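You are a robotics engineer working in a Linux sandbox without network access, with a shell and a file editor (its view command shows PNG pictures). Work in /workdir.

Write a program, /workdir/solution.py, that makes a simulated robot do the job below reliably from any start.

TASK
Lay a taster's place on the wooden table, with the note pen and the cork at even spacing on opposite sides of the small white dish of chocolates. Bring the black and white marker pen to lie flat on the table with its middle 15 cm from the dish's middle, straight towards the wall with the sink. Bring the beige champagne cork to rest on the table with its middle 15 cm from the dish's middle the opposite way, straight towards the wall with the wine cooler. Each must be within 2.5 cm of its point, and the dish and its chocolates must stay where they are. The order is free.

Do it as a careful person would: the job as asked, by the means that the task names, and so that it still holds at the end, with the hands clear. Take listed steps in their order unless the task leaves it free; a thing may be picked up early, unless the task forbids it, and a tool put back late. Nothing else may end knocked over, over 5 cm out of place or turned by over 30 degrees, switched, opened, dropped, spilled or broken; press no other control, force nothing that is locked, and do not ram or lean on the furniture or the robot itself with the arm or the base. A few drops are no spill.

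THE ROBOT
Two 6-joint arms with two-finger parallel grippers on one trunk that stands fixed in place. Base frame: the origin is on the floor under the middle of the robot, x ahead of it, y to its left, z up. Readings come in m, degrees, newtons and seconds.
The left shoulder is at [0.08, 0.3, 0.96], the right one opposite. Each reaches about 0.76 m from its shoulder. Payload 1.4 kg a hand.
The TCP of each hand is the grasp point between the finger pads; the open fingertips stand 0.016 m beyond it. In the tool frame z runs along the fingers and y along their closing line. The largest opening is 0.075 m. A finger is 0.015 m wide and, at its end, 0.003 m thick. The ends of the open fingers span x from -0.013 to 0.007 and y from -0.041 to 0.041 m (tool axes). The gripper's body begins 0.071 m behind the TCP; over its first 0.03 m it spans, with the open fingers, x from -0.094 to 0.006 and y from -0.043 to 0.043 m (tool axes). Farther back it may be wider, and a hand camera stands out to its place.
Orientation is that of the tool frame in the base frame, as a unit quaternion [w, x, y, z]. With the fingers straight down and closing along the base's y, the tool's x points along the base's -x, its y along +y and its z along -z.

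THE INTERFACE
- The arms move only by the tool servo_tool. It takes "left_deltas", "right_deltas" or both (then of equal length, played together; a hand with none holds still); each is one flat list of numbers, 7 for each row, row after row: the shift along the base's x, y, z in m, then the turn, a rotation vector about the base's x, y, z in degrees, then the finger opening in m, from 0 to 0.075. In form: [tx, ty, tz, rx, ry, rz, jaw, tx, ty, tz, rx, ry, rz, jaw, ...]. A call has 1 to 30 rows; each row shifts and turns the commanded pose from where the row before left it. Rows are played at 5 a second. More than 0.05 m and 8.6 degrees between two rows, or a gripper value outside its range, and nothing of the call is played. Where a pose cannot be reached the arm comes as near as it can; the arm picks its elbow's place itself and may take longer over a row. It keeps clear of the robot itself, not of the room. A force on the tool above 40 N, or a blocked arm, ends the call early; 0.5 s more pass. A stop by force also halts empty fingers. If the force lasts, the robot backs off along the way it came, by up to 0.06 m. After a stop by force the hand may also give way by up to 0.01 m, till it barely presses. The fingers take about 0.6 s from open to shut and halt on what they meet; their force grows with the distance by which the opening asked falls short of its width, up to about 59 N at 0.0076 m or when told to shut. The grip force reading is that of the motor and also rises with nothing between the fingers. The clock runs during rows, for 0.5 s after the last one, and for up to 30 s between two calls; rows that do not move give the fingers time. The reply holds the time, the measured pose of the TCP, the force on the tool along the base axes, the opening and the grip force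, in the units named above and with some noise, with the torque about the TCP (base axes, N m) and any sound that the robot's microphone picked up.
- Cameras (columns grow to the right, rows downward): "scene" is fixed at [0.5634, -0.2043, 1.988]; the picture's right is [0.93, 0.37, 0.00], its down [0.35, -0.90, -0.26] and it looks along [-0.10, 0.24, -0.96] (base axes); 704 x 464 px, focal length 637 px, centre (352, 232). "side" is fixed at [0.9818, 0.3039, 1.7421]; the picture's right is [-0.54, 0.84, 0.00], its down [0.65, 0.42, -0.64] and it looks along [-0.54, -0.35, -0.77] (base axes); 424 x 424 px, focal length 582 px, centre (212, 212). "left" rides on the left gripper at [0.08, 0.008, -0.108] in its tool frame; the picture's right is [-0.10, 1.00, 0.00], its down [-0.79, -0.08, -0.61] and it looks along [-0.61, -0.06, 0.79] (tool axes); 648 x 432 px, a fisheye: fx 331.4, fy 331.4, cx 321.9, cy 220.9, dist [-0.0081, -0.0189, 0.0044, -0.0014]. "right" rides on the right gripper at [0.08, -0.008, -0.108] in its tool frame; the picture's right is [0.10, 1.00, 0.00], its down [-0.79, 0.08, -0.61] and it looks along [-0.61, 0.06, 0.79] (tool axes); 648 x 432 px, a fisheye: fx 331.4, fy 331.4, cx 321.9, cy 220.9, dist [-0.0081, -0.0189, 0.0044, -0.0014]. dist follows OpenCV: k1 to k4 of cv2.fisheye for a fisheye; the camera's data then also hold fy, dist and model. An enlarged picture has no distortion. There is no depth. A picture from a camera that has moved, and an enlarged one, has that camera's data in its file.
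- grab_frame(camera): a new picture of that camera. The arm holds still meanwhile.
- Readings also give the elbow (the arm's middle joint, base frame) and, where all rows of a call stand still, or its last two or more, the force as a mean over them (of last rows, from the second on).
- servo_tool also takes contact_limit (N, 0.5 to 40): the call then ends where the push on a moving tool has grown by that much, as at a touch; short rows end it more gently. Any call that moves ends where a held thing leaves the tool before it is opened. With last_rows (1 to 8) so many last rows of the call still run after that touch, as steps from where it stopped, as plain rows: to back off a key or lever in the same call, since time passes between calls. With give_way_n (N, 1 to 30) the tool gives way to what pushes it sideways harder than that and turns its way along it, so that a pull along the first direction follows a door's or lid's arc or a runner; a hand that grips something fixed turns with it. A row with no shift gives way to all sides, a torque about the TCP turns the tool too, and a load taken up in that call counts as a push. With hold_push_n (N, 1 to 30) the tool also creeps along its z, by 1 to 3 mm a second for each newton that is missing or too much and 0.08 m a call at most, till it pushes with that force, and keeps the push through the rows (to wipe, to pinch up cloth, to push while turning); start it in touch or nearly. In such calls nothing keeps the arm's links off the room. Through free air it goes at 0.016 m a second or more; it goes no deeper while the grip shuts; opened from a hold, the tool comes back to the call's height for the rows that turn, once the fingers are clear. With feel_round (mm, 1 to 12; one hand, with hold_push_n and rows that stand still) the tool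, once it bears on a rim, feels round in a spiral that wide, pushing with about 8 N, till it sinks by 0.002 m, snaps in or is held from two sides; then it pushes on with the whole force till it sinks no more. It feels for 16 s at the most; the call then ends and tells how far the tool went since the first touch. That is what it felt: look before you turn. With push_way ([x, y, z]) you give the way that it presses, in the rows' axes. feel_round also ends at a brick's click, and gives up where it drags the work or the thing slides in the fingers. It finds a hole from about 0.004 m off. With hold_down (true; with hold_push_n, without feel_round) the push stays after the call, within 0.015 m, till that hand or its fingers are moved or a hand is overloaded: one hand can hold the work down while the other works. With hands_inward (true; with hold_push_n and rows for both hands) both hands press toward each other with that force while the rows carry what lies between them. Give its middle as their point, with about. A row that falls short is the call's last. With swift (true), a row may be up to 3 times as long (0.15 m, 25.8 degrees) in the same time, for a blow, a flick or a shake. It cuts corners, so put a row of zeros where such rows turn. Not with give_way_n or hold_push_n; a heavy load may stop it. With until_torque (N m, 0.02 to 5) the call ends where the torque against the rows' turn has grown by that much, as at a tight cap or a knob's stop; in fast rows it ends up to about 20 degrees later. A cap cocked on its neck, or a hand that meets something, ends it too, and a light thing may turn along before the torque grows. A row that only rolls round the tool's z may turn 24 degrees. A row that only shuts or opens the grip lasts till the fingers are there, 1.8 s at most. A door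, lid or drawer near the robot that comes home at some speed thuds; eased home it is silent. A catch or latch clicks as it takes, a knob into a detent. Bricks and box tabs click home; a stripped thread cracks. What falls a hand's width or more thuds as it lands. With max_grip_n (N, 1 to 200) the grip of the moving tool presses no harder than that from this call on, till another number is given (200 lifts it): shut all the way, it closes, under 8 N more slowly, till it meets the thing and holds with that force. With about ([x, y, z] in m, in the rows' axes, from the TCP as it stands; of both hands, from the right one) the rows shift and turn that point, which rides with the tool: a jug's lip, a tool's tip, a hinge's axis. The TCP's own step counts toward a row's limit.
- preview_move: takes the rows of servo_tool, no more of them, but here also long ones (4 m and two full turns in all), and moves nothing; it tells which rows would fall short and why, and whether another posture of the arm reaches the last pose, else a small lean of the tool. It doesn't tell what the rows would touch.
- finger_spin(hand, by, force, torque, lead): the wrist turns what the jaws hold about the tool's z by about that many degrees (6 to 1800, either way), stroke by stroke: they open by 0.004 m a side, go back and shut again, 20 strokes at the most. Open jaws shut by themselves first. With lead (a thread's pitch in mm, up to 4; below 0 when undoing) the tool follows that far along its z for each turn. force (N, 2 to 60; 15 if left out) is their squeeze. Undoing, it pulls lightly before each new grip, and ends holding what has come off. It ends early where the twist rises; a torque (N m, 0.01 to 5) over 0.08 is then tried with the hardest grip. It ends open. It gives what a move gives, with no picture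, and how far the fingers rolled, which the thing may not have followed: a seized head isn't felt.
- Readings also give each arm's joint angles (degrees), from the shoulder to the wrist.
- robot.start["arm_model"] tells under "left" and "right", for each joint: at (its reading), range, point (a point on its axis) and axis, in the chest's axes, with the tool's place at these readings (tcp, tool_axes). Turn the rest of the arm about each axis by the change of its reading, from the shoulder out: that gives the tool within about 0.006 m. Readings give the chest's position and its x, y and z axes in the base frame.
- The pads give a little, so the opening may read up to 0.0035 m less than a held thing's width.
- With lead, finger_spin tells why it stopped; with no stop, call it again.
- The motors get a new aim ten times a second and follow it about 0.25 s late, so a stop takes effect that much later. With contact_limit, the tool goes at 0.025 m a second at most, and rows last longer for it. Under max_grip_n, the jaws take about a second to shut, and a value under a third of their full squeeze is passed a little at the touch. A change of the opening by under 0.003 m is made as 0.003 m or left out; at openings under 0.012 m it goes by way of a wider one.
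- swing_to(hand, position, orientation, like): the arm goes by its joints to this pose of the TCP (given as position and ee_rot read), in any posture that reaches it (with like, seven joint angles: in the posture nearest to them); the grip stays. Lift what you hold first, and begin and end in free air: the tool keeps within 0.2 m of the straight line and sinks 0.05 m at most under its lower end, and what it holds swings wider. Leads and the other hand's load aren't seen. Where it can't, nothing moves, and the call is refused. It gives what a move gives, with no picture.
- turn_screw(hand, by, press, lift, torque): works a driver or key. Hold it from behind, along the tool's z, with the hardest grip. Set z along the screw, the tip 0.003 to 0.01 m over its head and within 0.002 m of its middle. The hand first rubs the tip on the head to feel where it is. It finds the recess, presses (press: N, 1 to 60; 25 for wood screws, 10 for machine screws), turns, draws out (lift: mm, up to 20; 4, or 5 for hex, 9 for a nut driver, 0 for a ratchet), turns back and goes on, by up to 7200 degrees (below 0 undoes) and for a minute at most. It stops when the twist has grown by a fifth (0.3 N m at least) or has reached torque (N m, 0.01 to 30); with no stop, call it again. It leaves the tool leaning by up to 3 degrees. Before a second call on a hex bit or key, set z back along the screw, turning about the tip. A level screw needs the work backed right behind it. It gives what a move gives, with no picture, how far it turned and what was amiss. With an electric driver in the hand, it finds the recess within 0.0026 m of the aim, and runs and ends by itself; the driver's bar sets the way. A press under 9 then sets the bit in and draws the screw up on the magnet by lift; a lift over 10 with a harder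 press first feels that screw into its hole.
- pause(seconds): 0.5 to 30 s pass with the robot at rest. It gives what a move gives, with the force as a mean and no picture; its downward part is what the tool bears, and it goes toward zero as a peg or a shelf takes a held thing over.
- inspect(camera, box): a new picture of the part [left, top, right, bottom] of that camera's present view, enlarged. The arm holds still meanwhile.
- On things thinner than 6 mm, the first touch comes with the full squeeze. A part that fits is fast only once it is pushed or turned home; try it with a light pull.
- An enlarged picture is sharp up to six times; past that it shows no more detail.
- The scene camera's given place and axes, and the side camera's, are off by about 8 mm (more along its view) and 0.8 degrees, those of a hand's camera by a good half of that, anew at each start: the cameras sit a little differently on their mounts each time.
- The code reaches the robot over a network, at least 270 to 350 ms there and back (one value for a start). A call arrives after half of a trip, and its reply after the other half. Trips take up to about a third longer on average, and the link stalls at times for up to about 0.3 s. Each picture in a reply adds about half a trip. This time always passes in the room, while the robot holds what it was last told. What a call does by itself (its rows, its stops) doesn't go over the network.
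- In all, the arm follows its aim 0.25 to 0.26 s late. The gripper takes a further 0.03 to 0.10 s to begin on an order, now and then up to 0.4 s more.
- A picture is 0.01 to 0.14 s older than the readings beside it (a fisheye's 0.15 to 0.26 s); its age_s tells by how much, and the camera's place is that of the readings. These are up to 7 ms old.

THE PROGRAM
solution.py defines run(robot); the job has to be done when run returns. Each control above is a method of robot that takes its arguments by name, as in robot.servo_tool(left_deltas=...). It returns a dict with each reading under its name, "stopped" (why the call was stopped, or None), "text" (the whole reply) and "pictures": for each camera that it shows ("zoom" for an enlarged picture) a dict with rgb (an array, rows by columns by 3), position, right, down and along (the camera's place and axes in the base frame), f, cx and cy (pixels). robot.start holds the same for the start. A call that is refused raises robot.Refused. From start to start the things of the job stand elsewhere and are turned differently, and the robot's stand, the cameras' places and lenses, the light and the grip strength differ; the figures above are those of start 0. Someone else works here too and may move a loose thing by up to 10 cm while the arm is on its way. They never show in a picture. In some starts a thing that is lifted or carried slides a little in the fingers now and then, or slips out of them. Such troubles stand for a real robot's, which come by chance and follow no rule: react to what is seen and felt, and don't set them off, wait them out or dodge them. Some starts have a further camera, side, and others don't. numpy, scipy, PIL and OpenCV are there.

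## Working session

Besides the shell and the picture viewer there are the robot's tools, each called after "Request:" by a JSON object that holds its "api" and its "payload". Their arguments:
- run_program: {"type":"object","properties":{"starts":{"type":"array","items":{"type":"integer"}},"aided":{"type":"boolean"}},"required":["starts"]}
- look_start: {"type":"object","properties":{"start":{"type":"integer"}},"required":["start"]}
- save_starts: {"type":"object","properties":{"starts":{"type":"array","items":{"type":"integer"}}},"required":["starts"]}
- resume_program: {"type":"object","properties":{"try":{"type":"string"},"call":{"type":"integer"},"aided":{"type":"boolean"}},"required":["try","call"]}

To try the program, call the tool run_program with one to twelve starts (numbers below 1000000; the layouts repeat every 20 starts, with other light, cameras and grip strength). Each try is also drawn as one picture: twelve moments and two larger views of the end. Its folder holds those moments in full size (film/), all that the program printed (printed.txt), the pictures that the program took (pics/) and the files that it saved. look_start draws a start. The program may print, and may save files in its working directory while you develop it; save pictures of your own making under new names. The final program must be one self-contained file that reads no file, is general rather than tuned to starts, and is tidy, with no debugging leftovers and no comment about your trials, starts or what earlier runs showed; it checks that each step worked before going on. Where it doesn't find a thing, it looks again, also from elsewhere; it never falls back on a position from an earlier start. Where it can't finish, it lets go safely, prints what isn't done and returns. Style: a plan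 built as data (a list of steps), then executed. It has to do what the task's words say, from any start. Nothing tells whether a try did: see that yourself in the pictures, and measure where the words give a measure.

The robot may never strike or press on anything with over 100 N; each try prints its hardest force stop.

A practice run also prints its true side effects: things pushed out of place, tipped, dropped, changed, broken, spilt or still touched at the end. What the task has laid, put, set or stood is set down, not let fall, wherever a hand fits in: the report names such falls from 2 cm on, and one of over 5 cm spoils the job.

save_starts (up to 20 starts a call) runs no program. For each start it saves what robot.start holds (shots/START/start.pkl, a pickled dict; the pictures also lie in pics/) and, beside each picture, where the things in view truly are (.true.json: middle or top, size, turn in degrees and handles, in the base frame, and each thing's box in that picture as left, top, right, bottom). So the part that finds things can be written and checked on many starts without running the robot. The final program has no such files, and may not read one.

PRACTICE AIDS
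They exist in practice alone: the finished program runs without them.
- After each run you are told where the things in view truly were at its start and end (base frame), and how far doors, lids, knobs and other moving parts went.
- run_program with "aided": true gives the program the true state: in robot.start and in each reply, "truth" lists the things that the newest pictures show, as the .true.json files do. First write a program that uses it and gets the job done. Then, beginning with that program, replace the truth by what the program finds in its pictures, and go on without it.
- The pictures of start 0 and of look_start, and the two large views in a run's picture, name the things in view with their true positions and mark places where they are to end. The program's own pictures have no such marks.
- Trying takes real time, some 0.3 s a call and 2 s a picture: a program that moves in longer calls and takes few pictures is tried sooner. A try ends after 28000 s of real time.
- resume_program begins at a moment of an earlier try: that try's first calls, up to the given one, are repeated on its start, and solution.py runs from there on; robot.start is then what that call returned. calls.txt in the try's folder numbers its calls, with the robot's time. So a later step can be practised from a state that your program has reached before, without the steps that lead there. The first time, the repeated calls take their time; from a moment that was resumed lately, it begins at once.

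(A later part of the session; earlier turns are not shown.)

```bash
cd /workdir; python3 -c "
import pickle, json, numpy as np, glob
from PIL import Image, ImageDraw
ims=[]
for s in range(20):
    d=pickle.load(open(f'shots/{s}/start.pkl','rb'))
    p=d['pictures']['scene']
    print(s, list(d['pictures']), p['rgb'].shape, np.round(p['position'],3), np.round(p['along'],2), p['f'], d['left_position'], d['right_position'], d['chest position'])
    seen={}
    for f in glob.glob(f'shots/{s}/pics/*.true.json'):
        t=json.load(open(f))
        t=t if isinstance(t,list) else t.get('things',t)
        for o in t: seen[o['name']]=o
    for n,o in seen.items(): print('    ',{k:v for k,v in o.items() if k!='box'})
    im=Image.fromarray(p['rgb']); ImageDraw.Draw(im).text((5,5),str(s),fill='yellow'); ims.append(im)
for k in range(0,20,4):
    W=Image.new('RGB',(1440,960))
    for i in range(4): W.paste(ims[k+i],((i%2)*720,(i//2)*480))
    W.save(f'/tmp/m{k//4}.png')
"
```

```text
0 ['scene', 'right', 'left', 'side'] (464, 704, 3) [ 0.563 -0.204  1.988] [-0.1   0.24 -0.96] 637.4 [0.3069, 0.3023, 1.0331] [0.2369, -0.4623, 1.0342] [-0.0001, -0.0001, 0.9601]
     {'name': 'marker pen', 'centre': [0.538, -0.137, 0.929], 'size': [0.135, 0.02, 0.018], 'yaw': -70.0, 'tilt': 0, 'foot_top_z': [0.92, 0.938]}
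     {'name': 'tasting table', 'top': [0.643, 0.05, 0.92], 'size': [1.46, 0.675], 'yaw': -90.0}
     {'name': 'champagne cork', 'centre': [0.525, 0.117, 0.944], 'size': [0.032, 0.032, 0.048], 'yaw': -3.0, 'tilt': 0, 'foot_top_z': [0.92, 0.968]}
     {'name': 'small dish', 'centre': [0.664, 0.022, 0.93], 'size': [0.144, 0.14, 0.02], 'yaw': -90.0, 'tilt': 0, 'foot_top_z': [0.92, 0.94]}
     {'name': 'left table drawer', 'centre': [0.515, 0.382, 0.799], 'handles': [[0.302, 0.382, 0.814]], 'moves': 'slides', 'axis': [-1.0, 0.0, 0.0], 'now': 0.0, 'shut_open': [0.0, 0.34]}
     {'name': 'right table drawer', 'centre': [0.514, -0.278, 0.799], 'handles': [[0.302, -0.278, 0.814]], 'moves': 'slides', 'axis': [-1.0, 0.0, 0.0], 'now': 0.0, 'shut_open': [0.0, 0.34]}
     {'name': 'tumbler', 'centre': [0.62, -0.63, 0.966], 'size': [0.08, 0.078, 0.092], 'yaw': -90.0, 'tilt': 0, 'foot_top_z': [0.92, 1.012]}
     {'name': 'spittoon', 'centre': [0.67, -0.46, 1.003], 'size': [0.144, 0.14, 0.167], 'yaw': -100.0, 'tilt': 0, 'foot_top_z': [0.92, 1.087]}
     {'name': 'dark chocolate', 'centre': [0.655, 0.043, 0.933], 'size': [0.027, 0.027, 0.017], 'yaw': 109.0, 'tilt': 0, 'foot_top_z': [0.925, 0.942]}
1 ['scene', 'right', 'left', 'side'] (464, 704, 3) [0.267 0.077 1.944] [ 0.13 -0.17 -0.98] 521.4 [0.3055, 0.3011, 1.0336] [0.2362, -0.4627, 1.0342] [-0.0, -0.0001, 0.9602]
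     {'name': 'marker pen', 'centre': [0.533, -0.204, 0.929], 'size': [0.135, 0.02, 0.018], 'yaw': -70.0, 'tilt': 0, 'foot_top_z': [0.92, 0.938]}
     {'name': 'tasting table', 'top': [0.693, 0.0, 0.92], 'size': [1.46, 0.675], 'yaw': -90.0}
     {'name': 'champagne cork', 'centre': [0.42, 0.107, 0.944], 'size': [0.032, 0.032, 0.048], 'yaw': -101.0, 'tilt': 0, 'foot_top_z': [0.92, 0.968]}
     {'name': 'small dish', 'centre': [0.639, -0.044, 0.93], 'size': [0.144, 0.14, 0.02], 'yaw': -90.0, 'tilt': 0, 'foot_top_z': [0.92, 0.94]}
     {'name': 'left table drawer', 'centre': [0.565, 0.332, 0.799], 'handles': [[0.352, 0.332, 0.814]], 'moves': 'slides', 'axis': [-1.0, 0.0, 0.0], 'now': 0.0, 'shut_open': [0.0, 0.34]}
     {'name': 'jar lid', 'centre': [0.666, 0.498, 0.981], 'size': [0.046, 0.046, 0.013], 'yaw': -92.0, 'tilt': 0, 'foot_top_z': [0.974, 0.987]}
     {'name': 'aroma jar', 'centre': [0.666, 0.498, 0.952], 'size': [0.054, 0.054, 0.064], 'yaw': -92.0, 'tilt': 0, 'foot_top_z': [0.92, 0.984]}
     {'name': 'right table drawer', 'centre': [0.564, -0.328, 0.799], 'handles': [[0.352, -0.328, 0.814]], 'moves': 'slides', 'axis': [-1.0, 0.0, 0.0], 'now': 0.0, 'shut_open': [0.0, 0.34]}
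2 ['scene', 'right', 'left', 'side'] (464, 704, 3) [0.243 0.089 1.944] [ 0.17 -0.34 -0.93] 602.3 [0.3058, 0.3003, 1.0332] [0.2368, -0.4623, 1.0345] [0.0, -0.0, 0.9601]
     {'name': 'marker pen', 'centre': [0.459, -0.451, 0.929], 'size': [0.135, 0.02, 0.018], 'yaw': -70.0, 'tilt': 0, 'foot_top_z': [0.92, 0.938]}
     {'name': 'tasting table', 'top': [0.693, -0.25, 0.92], 'size': [1.46, 0.675], 'yaw': -90.0}
     {'name': 'champagne cork', 'centre': [0.404, -0.134, 0.944], 'size': [0.032, 0.032, 0.048], 'yaw': 88.0, 'tilt': 0, 'foot_top_z': [0.92, 0.968]}
     {'name': 'small dish', 'centre': [0.568, -0.266, 0.93], 'size': [0.144, 0.14, 0.02], 'yaw': -90.0, 'tilt': 0, 'foot_top_z': [0.92, 0.94]}
     {'name': 'jar lid', 'centre': [0.664, 0.157, 0.981], 'size': [0.046, 0.046, 0.013], 'yaw': -94.0, 'tilt': 0, 'foot_top_z': [0.974, 0.987]}
     {'name': 'aroma jar', 'centre': [0.664, 0.157, 0.952], 'size': [0.054, 0.054, 0.064], 'yaw': -94.0, 'tilt': 0, 'foot_top_z': [0.92, 0.984]}
     {'name': 'dark chocolate', 'centre': [0.589, -0.257, 0.933], 'size': [0.027, 0.027, 0.017], 'yaw': 23.0, 'tilt': 0, 'foot_top_z': [0.925, 0.942]}
     {'name': 'left table drawer', 'centre': [0.565, 0.082, 0.799], 'handles': [[0.352, 0.082, 0.814]], 'moves': 'slides', 'axis': [-1.0, 0.0, 0.0], 'now': 0.0, 'shut_open': [0.0, 0.34]}
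     {'name': 'right table drawer', 'centre': [0.564, -0.578, 0.799], 'handles': [[0.352, -0.578, 0.814]], 'moves': 'slides', 'axis': [-1.0, 0.0, 0.0], 'now': 0.0, 'shut_open': [0.0, 0.34]}
3 ['scene', 'right', 'left', 'side'] (464, 704, 3) [ 0.808 -0.239  1.943] [-0.29  0.07 -0.95] 575.2 [0.3062, 0.3, 1.0334] [0.2369, -0.4643, 1.0345] [0.0, 0.0001, 0.96]
     {'name': 'marker pen', 'centre': [0.456, -0.403, 0.929], 'size': [0.135, 0.02, 0.018], 'yaw': -70.0, 'tilt': 0, 'foot_top_z': [0.92, 0.938]}
     {'name': 'tasting table', 'top': [0.693, -0.25, 0.92], 'size': [1.46, 0.675], 'yaw': -90.0}
     {'name': 'champagne cork', 'centre': [0.566, -0.099, 0.944], 'size': [0.032, 0.032, 0.048], 'yaw': 66.0, 'tilt': 0, 'foot_top_z': [0.92, 0.968]}
     {'name': 'small dish', 'centre': [0.722, -0.255, 0.93], 'size': [0.144, 0.14, 0.02], 'yaw': -90.0, 'tilt': 0, 'foot_top_z': [0.92, 0.94]}
     {'name': 'left table drawer', 'centre': [0.565, 0.082, 0.799], 'handles': [[0.352, 0.082, 0.814]], 'moves': 'slides', 'axis': [-1.0, 0.0, 0.0], 'now': 0.0, 'shut_open': [0.0, 0.34]}
     {'name': 'right table drawer', 'centre': [0.564, -0.578, 0.799], 'handles': [[0.352, -0.578, 0.814]], 'moves': 'slides', 'axis': [-1.0, 0.0, 0.0], 'now': 0.0, 'shut_open': [0.0, 0.34]}
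     {'name': 'jar lid', 'centre': [0.735, 0.367, 0.981], 'size': [0.046, 0.046, 0.013], 'yaw': -92.0, 'tilt': 0, 'foot_top_z': [0.974, 0.987]}
     {'name': 'aroma jar', 'centre': [0.735, 0.367, 0.952], 'size': [0.054, 0.054, 0.064], 'yaw': -92.0, 'tilt': 0, 'foot_top_z': [0.92, 0.984]}
4 ['scene', 'right', 'left', 'side'] (464, 704, 3) [ 0.175 -0.133  1.939] [ 0.28  0.09 -0.95] 517.0 [0.3063, 0.3, 1.0333] [0.2369, -0.4626, 1.0343] [0.0001, -0.0001, 0.96]
     {'name': 'marker pen', 'centre': [0.55, -0.245, 0.929], 'size': [0.135, 0.02, 0.018], 'yaw': -70.0, 'tilt': 0, 'foot_top_z': [0.92, 0.938]}
     {'name': 'tasting table', 'top': [0.693, -0.1, 0.92], 'size': [1.46, 0.675], 'yaw': -90.0}
     {'name': 'champagne cork', 'centre': [0.54, 0.043, 0.944], 'size': [0.032, 0.032, 0.048], 'yaw': 51.0, 'tilt': 0, 'foot_top_z': [0.92, 0.968]}
     {'name': 'small dish', 'centre': [0.66, -0.013, 0.93], 'size': [0.144, 0.14, 0.02], 'yaw': -90.0, 'tilt': 0, 'foot_top_z': [0.92, 0.94]}
     {'name': 'left table drawer', 'centre': [0.565, 0.232, 0.799], 'handles': [[0.352, 0.232, 0.814]], 'moves': 'slides', 'axis': [-1.0, 0.0, 0.0], 'now': 0.0, 'shut_open': [0.0, 0.34]}
     {'name': 'right table drawer', 'centre': [0.564, -0.428, 0.799], 'handles': [[0.352, -0.428, 0.814]], 'moves': 'slides', 'axis': [-1.0, 0.0, 0.0], 'now': 0.0, 'shut_open': [0.0, 0.34]}
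5 ['scene', 'right', 'left', 'side'] (464, 704, 3) [ 0.725 -0.247  1.902] [-0.33  0.38 -0.87] 637.4 [0.3062, 0.298, 1.0331] [0.2368, -0.4629, 1.0345] [0.0, 0.0, 0.9599]
     {'name': 'marker pen', 'centre': [0.447, -0.037, 0.929], 'size': [0.135, 0.02, 0.018], 'yaw': -70.0, 'tilt': 0, 'foot_top_z': [0.92, 0.938]}
     {'name': 'tasting table', 'top': [0.693, 0.2, 0.92], 'size': [1.46, 0.675], 'yaw': -90.0}
     {'name': 'champagne cork', 'centre': [0.366, 0.232, 0.944], 'size': [0.032, 0.032, 0.048], 'yaw': -116.0, 'tilt': 0, 'foot_top_z': [0.92, 0.968]}
     {'name': 'small dish', 'centre': [0.635, 0.126, 0.93], 'size': [0.144, 0.14, 0.02], 'yaw': -90.0, 'tilt': 0, 'foot_top_z': [0.92, 0.94]}
     {'name': 'dark chocolate', 'centre': [0.644, 0.105, 0.933], 'size': [0.027, 0.027, 0.017], 'yaw': -66.0, 'tilt': 0, 'foot_top_z': [0.925, 0.942]}
     {'name': 'left table drawer', 'centre': [0.565, 0.532, 0.799], 'handles': [[0.352, 0.532, 0.814]], 'moves': 'slides', 'axis': [-1.0, 0.0, 0.0], 'now': 0.0, 'shut_open': [0.0, 0.34]}
     {'name': 'jar lid', 'centre': [0.662, 0.528, 0.981], 'size': [0.046, 0.046, 0.013], 'yaw': -96.0, 'tilt': 0, 'foot_top_z': [0.974, 0.987]}
     {'name': 'aroma jar', 'centre': [0.662, 0.528, 0.952], 'size': [0.054, 0.054, 0.064], 'yaw': -96.0, 'tilt': 0, 'foot_top_z': [0.92, 0.984]}
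     {'name': 'tumbler', 'centre': [0.67, -0.48, 0.966], 'size': [0.08, 0.078, 0.092], 'yaw': -90.0, 'tilt': 0, 'foot_top_z': [0.92, 1.012]}
6 ['scene', 'right', 'left', 'side'] (464, 704, 3) [ 0.33  -0.052  1.866] [ 0.18  0.11 -0.98] 482.0 [0.3977, 0.299, 0.8845] [0.3993, -0.3033, 0.8847] [0.0001, 0.0, 0.9601]
     {'name': 'marker pen', 'centre': [0.516, -0.147, 0.929], 'size': [0.135, 0.02, 0.018], 'yaw': -70.0, 'tilt': 0, 'foot_top_z': [0.92, 0.938]}
     {'name': 'tasting table', 'top': [0.843, 0.05, 0.92], 'size': [1.46, 0.675], 'yaw': -90.0}
     {'name': 'champagne cork', 'centre': [0.581, 0.256, 0.944], 'size': [0.032, 0.032, 0.048], 'yaw': 141.0, 'tilt': 0, 'foot_top_z': [0.92, 0.968]}
     {'name': 'small dish', 'centre': [0.693, -0.001, 0.93], 'size': [0.144, 0.14, 0.02], 'yaw': -90.0, 'tilt': 0, 'foot_top_z': [0.92, 0.94]}
     {'name': 'right table drawer', 'centre': [0.714, -0.278, 0.799], 'handles': [[0.502, -0.278, 0.814]], 'moves': 'slides', 'axis': [-1.0, 0.0, 0.0], 'now': 0.0, 'shut_open': [0.0, 0.34]}
     {'name': 'left table drawer', 'centre': [0.715, 0.382, 0.799], 'handles': [[0.502, 0.382, 0.814]], 'moves': 'slides', 'axis': [-1.0, 0.0, 0.0], 'now': 0.0, 'shut_open': [0.0, 0.34]}
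     {'name': 'aroma jar', 'centre': [0.723, 0.589, 0.952], 'size': [0.054, 0.054, 0.064], 'yaw': -94.0, 'tilt': 0, 'foot_top_z': [0.92, 0.984]}
     {'name': 'jar lid', 'centre': [0.723, 0.589, 0.981], 'size': [0.046, 0.046, 0.013], 'yaw': -94.0, 'tilt': 0, 'foot_top_z': [0.974, 0.987]}
     {'name': 'dark chocolate', 'centre': [0.714, 0.008, 0.933], 'size': [0.027, 0.027, 0.017], 'yaw': 23.0, 'tilt': 0, 'foot_top_z': [0.925, 0.942]}
7 ['scene', 'right', 'left', 'side'] (464, 704, 3) [ 0.132 -0.095  1.901] [ 0.32  0.04 -0.95] 637.4 [0.3058, 0.3001, 1.0291] [0.2502, -0.4702, 1.0339] [0.0, 0.0001, 0.96]
     {'name': 'marker pen', 'centre': [0.429, -0.194, 0.929], 'size': [0.135, 0.02, 0.018], 'yaw': -70.0, 'tilt': 0, 'foot_top_z': [0.92, 0.938]}
     {'name': 'tasting table', 'top': [0.643, 0.05, 0.92], 'size': [1.46, 0.675], 'yaw': -90.0}
     {'name': 'champagne cork', 'centre': [0.397, 0.193, 0.944], 'size': [0.032, 0.032, 0.048], 'yaw': 7.0, 'tilt': 0, 'foot_top_z': [0.92, 0.968]}
     {'name': 'small dish', 'centre': [0.587, -0.047, 0.93], 'size': [0.144, 0.14, 0.02], 'yaw': -90.0, 'tilt': 0, 'foot_top_z': [0.92, 0.94]}
     {'name': 'jar lid', 'centre': [0.616, 0.544, 0.981], 'size': [0.046, 0.046, 0.013], 'yaw': -92.0, 'tilt': 0, 'foot_top_z': [0.974, 0.987]}
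     {'name': 'aroma jar', 'centre': [0.616, 0.544, 0.952], 'size': [0.054, 0.054, 0.064], 'yaw': -92.0, 'tilt': 0, 'foot_top_z': [0.92, 0.984]}
     {'name': 'left table drawer', 'centre': [0.515, 0.382, 0.799], 'handles': [[0.302, 0.382, 0.814]], 'moves': 'slides', 'axis': [-1.0, 0.0, 0.0], 'now': 0.0, 'shut_open': [0.0, 0.34]}
     {'name': 'right table drawer', 'centre': [0.514, -0.278, 0.799], 'handles': [[0.302, -0.278, 0.814]], 'moves': 'slides', 'axis': [-1.0, 0.0, 0.0], 'now': 0.0, 'shut_open': [0.0, 0.34]}
     {'name': 'tumbler', 'centre': [0.62, -0.63, 0.966], 'size': [0.08, 0.078, 0.092], 'yaw': -90.0, 'tilt': 0, 'foot_top_z': [0.92, 1.012]}
     {'name': 'spittoon', 'centre': [0.67, -0.46, 1.003], 'size': [0.144, 0.14, 0.167], 'yaw': -100.0, 'tilt': 0, 'foot_top_z': [0.92, 1.087]}
8 ['scene', 'right', 'left', 'side'] (464, 704, 3) [0.005 0.078 2.23 ] [ 0.34 -0.15 -0.93] 637.4 [0.3056, 0.2999, 1.0333] [0.2368, -0.4635, 1.0349] [0.0, -0.0, 0.9601]
     {'name': 'marker pen', 'centre': [0.424, -0.118, 0.929], 'size': [0.135, 0.02, 0.018], 'yaw': -70.0, 'tilt': 0, 'foot_top_z': [0.92, 0.938]}
     {'name': 'tasting table', 'top': [0.643, 0.15, 0.92], 'size': [1.46, 0.675], 'yaw': -90.0}
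     {'name': 'champagne cork', 'centre': [0.518, 0.211, 0.944], 'size': [0.032, 0.032, 0.048], 'yaw': -121.0, 'tilt': 0, 'foot_top_z': [0.92, 0.968]}
     {'name': 'small dish', 'centre': [0.675, -0.003, 0.93], 'size': [0.144, 0.14, 0.02], 'yaw': -90.0, 'tilt': 0, 'foot_top_z': [0.92, 0.94]}
     {'name': 'jar lid', 'centre': [0.616, 0.608, 0.981], 'size': [0.046, 0.046, 0.013], 'yaw': -92.0, 'tilt': 0, 'foot_top_z': [0.974, 0.987]}
     {'name': 'aroma jar', 'centre': [0.616, 0.608, 0.952], 'size': [0.054, 0.054, 0.064], 'yaw': -92.0, 'tilt': 0, 'foot_top_z': [0.92, 0.984]}
     {'name': 'left table drawer', 'centre': [0.515, 0.482, 0.799], 'handles': [[0.302, 0.482, 0.814]], 'moves': 'slides', 'axis': [-1.0, 0.0, 0.0], 'now': 0.0, 'shut_open': [0.0, 0.34]}
     {'name': 'tumbler', 'centre': [0.62, -0.53, 0.966], 'size': [0.08, 0.078, 0.092], 'yaw': -90.0, 'tilt': 0, 'foot_top_z': [0.92, 1.012]}
     {'name': 'spittoon', 'centre': [0.67, -0.36, 1.003], 'size': [0.144, 0.14, 0.167], 'yaw': -100.0, 'tilt': 0, 'foot_top_z': [0.92, 1.087]}
9 ['scene', 'right', 'left', 'side'] (464, 704, 3) [ 0.17  -0.06   1.926] [ 0.25 -0.02 -0.97] 545.9 [0.3075, 0.2993, 1.0333] [0.2376, -0.4614, 1.0343] [0.0002, 0.0002, 0.9599]
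     {'name': 'marker pen', 'centre': [0.527, -0.155, 0.929], 'size': [0.135, 0.02, 0.018], 'yaw': -70.0, 'tilt': 0, 'foot_top_z': [0.92, 0.938]}
     {'name': 'tasting table', 'top': [0.643, 0.05, 0.92], 'size': [1.46, 0.675], 'yaw': -90.0}
     {'name': 'champagne cork', 'centre': [0.377, 0.227, 0.944], 'size': [0.032, 0.032, 0.048], 'yaw': 6.0, 'tilt': 0, 'foot_top_z': [0.92, 0.968]}
     {'name': 'small dish', 'centre': [0.632, 0.114, 0.93], 'size': [0.144, 0.14, 0.02], 'yaw': -90.0, 'tilt': 0, 'foot_top_z': [0.92, 0.94]}
     {'name': 'left table drawer', 'centre': [0.515, 0.382, 0.799], 'handles': [[0.302, 0.382, 0.814]], 'moves': 'slides', 'axis': [-1.0, 0.0, 0.0], 'now': 0.0, 'shut_open': [0.0, 0.34]}
     {'name': 'jar lid', 'centre': [0.643, 0.511, 0.981], 'size': [0.046, 0.046, 0.013], 'yaw': -87.0, 'tilt': 0, 'foot_top_z': [0.974, 0.987]}
     {'name': 'dark chocolate', 'centre': [0.641, 0.093, 0.933], 'size': [0.027, 0.027, 0.017], 'yaw': -66.0, 'tilt': 0, 'foot_top_z': [0.925, 0.942]}
     {'name': 'aroma jar', 'centre': [0.643, 0.511, 0.952], 'size': [0.054, 0.054, 0.064], 'yaw': -87.0, 'tilt': 0, 'foot_top_z': [0.92, 0.984]}
     {'name': 'right table drawer', 'centre': [0.514, -0.278, 0.799], 'handles': [[0.302, -0.278, 0.814]], 'moves': 'slides', 'axis': [-1.0, 0.0, 0.0], 'now': 0.0, 'shut_open': [0.0, 0.34]}
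     {'name': 'tumbler', 'centre': [0.62, -0.63, 0.966], 'size': [0.08, 0.078, 0.092], 'yaw': -90.0, 'tilt': 0, 'foot_top_z': [0.92, 1.012]}
     {'name': 'spittoon', 'centre': [0.67, -0.46, 1.003], 'size': [0.144, 0.14, 0.167], 'yaw': -100.0, 'tilt': 0, 'foot_top_z': [0.92, 1.087]}
10 ['scene', 'right', 'left', 'side'] (464, 704, 3) [ 0.48  -0.282  1.943] [-0.11  0.11 -0.99] 470.3 [0.3036, 0.3006, 1.0317] [0.2369, -0.4631, 1.0344] [0.0, 0.0002, 0.9598]
     {'name': 'marker pen', 'centre': [0.43, -0.425, 0.929], 'size': [0.135, 0.02, 0.018], 'yaw': -70.0, 'tilt': 0, 'foot_top_z': [0.92, 0.938]}
     {'name': 'tasting table', 'top': [0.643, -0.3, 0.92], 'size': [1.46, 0.675], 'yaw': -90.0}
     {'name': 'champagne cork', 'centre': [0.479, -0.083, 0.944], 'size': [0.032, 0.032, 0.048], 'yaw': 79.0, 'tilt': 0, 'foot_top_z': [0.92, 0.968]}
     {'name': 'small dish', 'centre': [0.59, -0.254, 0.93], 'size': [0.144, 0.14, 0.02], 'yaw': -90.0, 'tilt': 0, 'foot_top_z': [0.92, 0.94]}
     {'name': 'jar lid', 'centre': [0.568, 0.083, 0.981], 'size': [0.046, 0.046, 0.013], 'yaw': -96.0, 'tilt': 0, 'foot_top_z': [0.974, 0.987]}
     {'name': 'aroma jar', 'centre': [0.568, 0.083, 0.952], 'size': [0.054, 0.054, 0.064], 'yaw': -96.0, 'tilt': 0, 'foot_top_z': [0.92, 0.984]}
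     {'name': 'right table drawer', 'centre': [0.514, -0.628, 0.799], 'handles': [[0.302, -0.628, 0.814]], 'moves': 'slides', 'axis': [-1.0, 0.0, 0.0], 'now': 0.0, 'shut_open': [0.0, 0.34]}
     {'name': 'dark chocolate', 'centre': [0.569, -0.263, 0.933], 'size': [0.027, 0.027, 0.017], 'yaw': -157.0, 'tilt': 0, 'foot_top_z': [0.925, 0.942]}
11 ['scene', 'right', 'left', 'side'] (464, 704, 3) [0.2   0.056 1.941] [ 0.2  -0.24 -0.95] 384.3 [0.3049, 0.2991, 1.0327] [0.2379, -0.4608, 1.0342] [0.0002, -0.0, 0.9599]
     {'name': 'marker pen', 'centre': [0.536, -0.389, 0.929], 'size': [0.135, 0.02, 0.018], 'yaw': -70.0, 'tilt': 0, 'foot_top_z': [0.92, 0.938]}
     {'name': 'tasting table', 'top': [0.693, -0.3, 0.92], 'size': [1.46, 0.675], 'yaw': -90.0}
     {'name': 'champagne cork', 'centre': [0.389, -0.216, 0.944], 'size': [0.032, 0.032, 0.048], 'yaw': 4.0, 'tilt': 0, 'foot_top_z': [0.92, 0.968]}
     {'name': 'small dish', 'centre': [0.659, -0.314, 0.93], 'size': [0.144, 0.14, 0.02], 'yaw': -90.0, 'tilt': 0, 'foot_top_z': [0.92, 0.94]}
     {'name': 'jar lid', 'centre': [0.662, 0.047, 0.981], 'size': [0.046, 0.046, 0.013], 'yaw': -96.0, 'tilt': 0, 'foot_top_z': [0.974, 0.987]}
     {'name': 'aroma jar', 'centre': [0.66, 0.125, 0.952], 'size': [0.054, 0.054, 0.064], 'yaw': -87.0, 'tilt': 0, 'foot_top_z': [0.92, 0.984]}
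     {'name': 'dark chocolate', 'centre': [0.638, -0.323, 0.933], 'size': [0.027, 0.027, 0.017], 'yaw': -157.0, 'tilt': 0, 'foot_top_z': [0.925, 0.942]}
     {'name': 'right table drawer', 'centre': [0.564, -0.628, 0.799], 'handles': [[0.352, -0.628, 0.814]], 'moves': 'slides', 'axis': [-1.0, 0.0, 0.0], 'now': 0.0, 'shut_open': [0.0, 0.34]}
     {'name': 'left table drawer', 'centre': [0.565, 0.032, 0.799], 'handles': [[0.352, 0.032, 0.814]], 'moves': 'slides', 'axis': [-1.0, 0.0, 0.0], 'now': 0.0, 'shut_open': [0.0, 0.34]}
12 ['scene', 'right', 'left', 'side'] (464, 704, 3) [ 0.459 -0.221  1.859] [ 0.06  0.28 -0.96] 637.4 [0.3989, 0.3007, 0.8865] [0.3966, -0.3004, 0.8854] [0.0, -0.0001, 0.96]
     {'name': 'marker pen', 'centre': [0.604, -0.181, 0.929], 'size': [0.135, 0.02, 0.018], 'yaw': -70.0, 'tilt': 0, 'foot_top_z': [0.92, 0.938]}
     {'name': 'tasting table', 'top': [0.843, 0.25, 0.92], 'size': [1.46, 0.675], 'yaw': -90.0}
     {'name': 'champagne cork', 'centre': [0.547, 0.153, 0.944], 'size': [0.032, 0.032, 0.048], 'yaw': 52.0, 'tilt': 0, 'foot_top_z': [0.92, 0.968]}
     {'name': 'small dish', 'centre': [0.688, 0.005, 0.93], 'size': [0.144, 0.14, 0.02], 'yaw': -90.0, 'tilt': 0, 'foot_top_z': [0.92, 0.94]}
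     {'name': 'dark chocolate', 'centre': [0.709, 0.014, 0.933], 'size': [0.027, 0.027, 0.017], 'yaw': 23.0, 'tilt': 0, 'foot_top_z': [0.925, 0.942]}
     {'name': 'right table drawer', 'centre': [0.714, -0.078, 0.799], 'handles': [[0.502, -0.078, 0.814]], 'moves': 'slides', 'axis': [-1.0, 0.0, 0.0], 'now': 0.0, 'shut_open': [0.0, 0.34]}
     {'name': 'left table drawer', 'centre': [0.715, 0.582, 0.799], 'handles': [[0.502, 0.582, 0.814]], 'moves': 'slides', 'axis': [-1.0, 0.0, 0.0], 'now': 0.0, 'shut_open': [0.0, 0.34]}
     {'name': 'aroma jar', 'centre': [0.812, 0.458, 0.952], 'size': [0.054, 0.054, 0.064], 'yaw': -96.0, 'tilt': 0, 'foot_top_z': [0.92, 0.984]}
     {'name': 'tumbler', 'centre': [0.82, -0.43, 0.966], 'size': [0.08, 0.078, 0.092], 'yaw': -90.0, 'tilt': 0, 'foot_top_z': [0.92, 1.012]}
13 ['scene', 'right', 'left', 'side'] (464, 704, 3) [0.22  0.017 1.935] [ 0.12 -0.01 -0.99] 459.2 [0.3057, 0.3021, 1.033] [0.2374, -0.4622, 1.0344] [0.0, -0.0001, 0.96]
     {'name': 'marker pen', 'centre': [0.411, -0.079, 0.929], 'size': [0.135, 0.02, 0.018], 'yaw': -70.0, 'tilt': 0, 'foot_top_z': [0.92, 0.938]}
     {'name': 'tasting table', 'top': [0.693, 0.2, 0.92], 'size': [1.46, 0.675], 'yaw': -90.0}
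     {'name': 'champagne cork', 'centre': [0.355, 0.237, 0.944], 'size': [0.032, 0.032, 0.048], 'yaw': 73.0, 'tilt': 0, 'foot_top_z': [0.92, 0.968]}
     {'name': 'small dish', 'centre': [0.615, 0.111, 0.93], 'size': [0.144, 0.14, 0.02], 'yaw': -90.0, 'tilt': 0, 'foot_top_z': [0.92, 0.94]}
     {'name': 'dark chocolate', 'centre': [0.624, 0.09, 0.933], 'size': [0.027, 0.027, 0.017], 'yaw': -66.0, 'tilt': 0, 'foot_top_z': [0.925, 0.942]}
     {'name': 'jar lid', 'centre': [0.66, 0.517, 0.981], 'size': [0.046, 0.046, 0.013], 'yaw': -87.0, 'tilt': 0, 'foot_top_z': [0.974, 0.987]}
     {'name': 'aroma jar', 'centre': [0.66, 0.517, 0.952], 'size': [0.054, 0.054, 0.064], 'yaw': -87.0, 'tilt': 0, 'foot_top_z': [0.92, 0.984]}
     {'name': 'left table drawer', 'centre': [0.565, 0.532, 0.799], 'handles': [[0.352, 0.532, 0.814]], 'moves': 'slides', 'axis': [-1.0, 0.0, 0.0], 'now': 0.0, 'shut_open': [0.0, 0.34]}
     {'name': 'tumbler', 'centre': [0.67, -0.48, 0.966], 'size': [0.08, 0.078, 0.092], 'yaw': -90.0, 'tilt': 0, 'foot_top_z': [0.92, 1.012]}
14 ['scene', 'right', 'left', 'side'] (464, 704, 3) [ 0.543 -0.232  1.877] [-0.11  0.29 -0.95] 620.2 [0.3026, 0.2984, 0.891] [0.3077, -0.3006, 0.8847] [-0.0, -0.0001, 0.9599]
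     {'name': 'marker pen', 'centre': [0.479, -0.153, 0.929], 'size': [0.135, 0.02, 0.018], 'yaw': -70.0, 'tilt': 0, 'foot_top_z': [0.92, 0.938]}
     {'name': 'tasting table', 'top': [0.793, -0.1, 0.92], 'size': [1.46, 0.675], 'yaw': -90.0}
     {'name': 'champagne cork', 'centre': [0.489, 0.156, 0.944], 'size': [0.032, 0.032, 0.048], 'yaw': 82.0, 'tilt': 0, 'foot_top_z': [0.92, 0.968]}
     {'name': 'small dish', 'centre': [0.672, 0.054, 0.93], 'size': [0.144, 0.14, 0.02], 'yaw': -90.0, 'tilt': 0, 'foot_top_z': [0.92, 0.94]}
     {'name': 'left table drawer', 'centre': [0.665, 0.232, 0.799], 'handles': [[0.452, 0.232, 0.814]], 'moves': 'slides', 'axis': [-1.0, 0.0, 0.0], 'now': 0.0, 'shut_open': [0.0, 0.34]}
     {'name': 'right table drawer', 'centre': [0.664, -0.428, 0.799], 'handles': [[0.452, -0.428, 0.814]], 'moves': 'slides', 'axis': [-1.0, 0.0, 0.0], 'now': 0.0, 'shut_open': [0.0, 0.34]}
     {'name': 'aroma jar', 'centre': [0.697, 0.439, 0.952], 'size': [0.054, 0.054, 0.064], 'yaw': -94.0, 'tilt': 0, 'foot_top_z': [0.92, 0.984]}
     {'name': 'jar lid', 'centre': [0.697, 0.439, 0.981], 'size': [0.046, 0.046, 0.013], 'yaw': -94.0, 'tilt': 0, 'foot_top_z': [0.974, 0.987]}
     {'name': 'dark chocolate', 'centre': [0.651, 0.045, 0.933], 'size': [0.027, 0.027, 0.017], 'yaw': -157.0, 'tilt': 0, 'foot_top_z': [0.925, 0.942]}
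15 ['scene', 'right', 'left', 'side'] (464, 704, 3) [0.488 0.032 1.953] [-0.16  0.01 -0.99] 526.8 [0.3033, 0.2994, 1.0314] [0.2383, -0.4617, 1.0342] [0.0001, -0.0, 0.96]
     {'name': 'marker pen', 'centre': [0.429, -0.06, 0.929], 'size': [0.135, 0.02, 0.018], 'yaw': -70.0, 'tilt': 0, 'foot_top_z': [0.92, 0.938]}
     {'name': 'tasting table', 'top': [0.643, 0.15, 0.92], 'size': [1.46, 0.675], 'yaw': -90.0}
     {'name': 'champagne cork', 'centre': [0.417, 0.222, 0.944], 'size': [0.032, 0.032, 0.048], 'yaw': -37.0, 'tilt': 0, 'foot_top_z': [0.92, 0.968]}
     {'name': 'small dish', 'centre': [0.607, 0.1, 0.93], 'size': [0.144, 0.14, 0.02], 'yaw': -90.0, 'tilt': 0, 'foot_top_z': [0.92, 0.94]}
     {'name': 'dark chocolate', 'centre': [0.616, 0.079, 0.933], 'size': [0.027, 0.027, 0.017], 'yaw': -66.0, 'tilt': 0, 'foot_top_z': [0.925, 0.942]}
     {'name': 'left table drawer', 'centre': [0.515, 0.482, 0.799], 'handles': [[0.302, 0.482, 0.814]], 'moves': 'slides', 'axis': [-1.0, 0.0, 0.0], 'now': 0.0, 'shut_open': [0.0, 0.34]}
     {'name': 'tumbler', 'centre': [0.62, -0.53, 0.966], 'size': [0.08, 0.078, 0.092], 'yaw': -90.0, 'tilt': 0, 'foot_top_z': [0.92, 1.012]}
     {'name': 'jar lid', 'centre': [0.665, 0.533, 0.981], 'size': [0.046, 0.046, 0.013], 'yaw': -96.0, 'tilt': 0, 'foot_top_z': [0.974, 0.987]}
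     {'name': 'aroma jar', 'centre': [0.665, 0.533, 0.952], 'size': [0.054, 0.054, 0.064], 'yaw': -96.0, 'tilt': 0, 'foot_top_z': [0.92, 0.984]}
     {'name': 'spittoon', 'centre': [0.67, -0.36, 1.003], 'size': [0.144, 0.14, 0.167], 'yaw': -100.0, 'tilt': 0, 'foot_top_z': [0.92, 1.087]}
16 ['scene', 'right', 'left', 'side'] (464, 704, 3) [ 0.213 -0.099  1.989] [ 0.21 -0.04 -0.98] 637.4 [0.306, 0.3006, 1.0331] [0.2363, -0.4633, 1.0346] [0.0001, -0.0001, 0.9601]
     {'name': 'marker pen', 'centre': [0.451, -0.511, 0.929], 'size': [0.135, 0.02, 0.018], 'yaw': -70.0, 'tilt': 0, 'foot_top_z': [0.92, 0.938]}
     {'name': 'tasting table', 'top': [0.643, -0.3, 0.92], 'size': [1.46, 0.675], 'yaw': -90.0}
     {'name': 'champagne cork', 'centre': [0.404, -0.199, 0.944], 'size': [0.032, 0.032, 0.048], 'yaw': -163.0, 'tilt': 0, 'foot_top_z': [0.92, 0.968]}
     {'name': 'small dish', 'centre': [0.541, -0.289, 0.93], 'size': [0.144, 0.14, 0.02], 'yaw': -90.0, 'tilt': 0, 'foot_top_z': [0.92, 0.94]}
     {'name': 'jar lid', 'centre': [0.61, 0.112, 0.981], 'size': [0.046, 0.046, 0.013], 'yaw': -87.0, 'tilt': 0, 'foot_top_z': [0.974, 0.987]}
     {'name': 'aroma jar', 'centre': [0.61, 0.112, 0.952], 'size': [0.054, 0.054, 0.064], 'yaw': -87.0, 'tilt': 0, 'foot_top_z': [0.92, 0.984]}
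     {'name': 'dark chocolate', 'centre': [0.562, -0.28, 0.933], 'size': [0.027, 0.027, 0.017], 'yaw': 23.0, 'tilt': 0, 'foot_top_z': [0.925, 0.942]}
17 ['scene', 'right', 'left', 'side'] (464, 704, 3) [ 0.509 -0.039  1.976] [-0.15 -0.22 -0.96] 637.4 [0.3061, 0.2975, 1.0331] [0.2363, -0.4591, 1.0341] [0.0001, 0.0001, 0.96]
     {'name': 'marker pen', 'centre': [0.461, -0.46, 0.929], 'size': [0.135, 0.02, 0.018], 'yaw': -70.0, 'tilt': 0, 'foot_top_z': [0.92, 0.938]}
     {'name': 'tasting table', 'top': [0.693, -0.3, 0.92], 'size': [1.46, 0.675], 'yaw': -90.0}
     {'name': 'champagne cork', 'centre': [0.455, -0.122, 0.944], 'size': [0.032, 0.032, 0.048], 'yaw': 136.0, 'tilt': 0, 'foot_top_z': [0.92, 0.968]}
     {'name': 'small dish', 'centre': [0.561, -0.273, 0.93], 'size': [0.144, 0.14, 0.02], 'yaw': -90.0, 'tilt': 0, 'foot_top_z': [0.92, 0.94]}
     {'name': 'jar lid', 'centre': [0.591, 0.083, 0.981], 'size': [0.046, 0.046, 0.013], 'yaw': -96.0, 'tilt': 0, 'foot_top_z': [0.974, 0.987]}
     {'name': 'aroma jar', 'centre': [0.591, 0.083, 0.952], 'size': [0.054, 0.054, 0.064], 'yaw': -96.0, 'tilt': 0, 'foot_top_z': [0.92, 0.984]}
     {'name': 'dark chocolate', 'centre': [0.57, -0.294, 0.933], 'size': [0.027, 0.027, 0.017], 'yaw': -66.0, 'tilt': 0, 'foot_top_z': [0.925, 0.942]}
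18 ['scene', 'right', 'left', 'side'] (464, 704, 3) [ 0.074 -0.462  2.245] [ 0.27  0.25 -0.93] 637.4 [0.3066, 0.3023, 1.0332] [0.237, -0.4642, 1.0346] [0.0, -0.0, 0.9599]
     {'name': 'marker pen', 'centre': [0.52, -0.479, 0.929], 'size': [0.135, 0.02, 0.018], 'yaw': -70.0, 'tilt': 0, 'foot_top_z': [0.92, 0.938]}
     {'name': 'tasting table', 'top': [0.643, -0.35, 0.92], 'size': [1.46, 0.675], 'yaw': -90.0}
     {'name': 'champagne cork', 'centre': [0.475, -0.234, 0.944], 'size': [0.032, 0.032, 0.048], 'yaw': -150.0, 'tilt': 0, 'foot_top_z': [0.92, 0.968]}
     {'name': 'small dish', 'centre': [0.587, -0.29, 0.93], 'size': [0.144, 0.14, 0.02], 'yaw': -90.0, 'tilt': 0, 'foot_top_z': [0.92, 0.94]}
     {'name': 'dark chocolate', 'centre': [0.608, -0.281, 0.933], 'size': [0.027, 0.027, 0.017], 'yaw': 23.0, 'tilt': 0, 'foot_top_z': [0.925, 0.942]}
     {'name': 'jar lid', 'centre': [0.695, 0.111, 0.981], 'size': [0.046, 0.046, 0.013], 'yaw': -87.0, 'tilt': 0, 'foot_top_z': [0.974, 0.987]}
     {'name': 'aroma jar', 'centre': [0.699, 0.189, 0.952], 'size': [0.054, 0.054, 0.064], 'yaw': -94.0, 'tilt': 0, 'foot_top_z': [0.92, 0.984]}
     {'name': 'right table drawer', 'centre': [0.514, -0.678, 0.799], 'handles': [[0.302, -0.678, 0.814]], 'moves': 'slides', 'axis': [-1.0, 0.0, 0.0], 'now': 0.0, 'shut_open': [0.0, 0.34]}
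19 ['scene', 'right', 'left', 'side'] (464, 704, 3) [ 0.517 -0.23   1.983] [-0.08  0.08 -0.99] 450.2 [0.3066, 0.303, 1.0332] [0.2374, -0.461, 1.034] [0.0, 0.0, 0.9601]
     {'name': 'marker pen', 'centre': [0.485, -0.398, 0.929], 'size': [0.135, 0.02, 0.018], 'yaw': -70.0, 'tilt': 0, 'foot_top_z': [0.92, 0.938]}
     {'name': 'tasting table', 'top': [0.693, -0.3, 0.92], 'size': [1.46, 0.675], 'yaw': -90.0}
     {'name': 'champagne cork', 'centre': [0.451, -0.112, 0.944], 'size': [0.032, 0.032, 0.048], 'yaw': -131.0, 'tilt': 0, 'foot_top_z': [0.92, 0.968]}
     {'name': 'small dish', 'centre': [0.671, -0.232, 0.93], 'size': [0.144, 0.14, 0.02], 'yaw': -90.0, 'tilt': 0, 'foot_top_z': [0.92, 0.94]}
     {'name': 'right table drawer', 'centre': [0.564, -0.628, 0.799], 'handles': [[0.352, -0.628, 0.814]], 'moves': 'slides', 'axis': [-1.0, 0.0, 0.0], 'now': 0.0, 'shut_open': [0.0, 0.34]}
     {'name': 'left table drawer', 'centre': [0.565, 0.032, 0.799], 'handles': [[0.352, 0.032, 0.814]], 'moves': 'slides', 'axis': [-1.0, 0.0, 0.0], 'now': 0.0, 'shut_open': [0.0, 0.34]}
```

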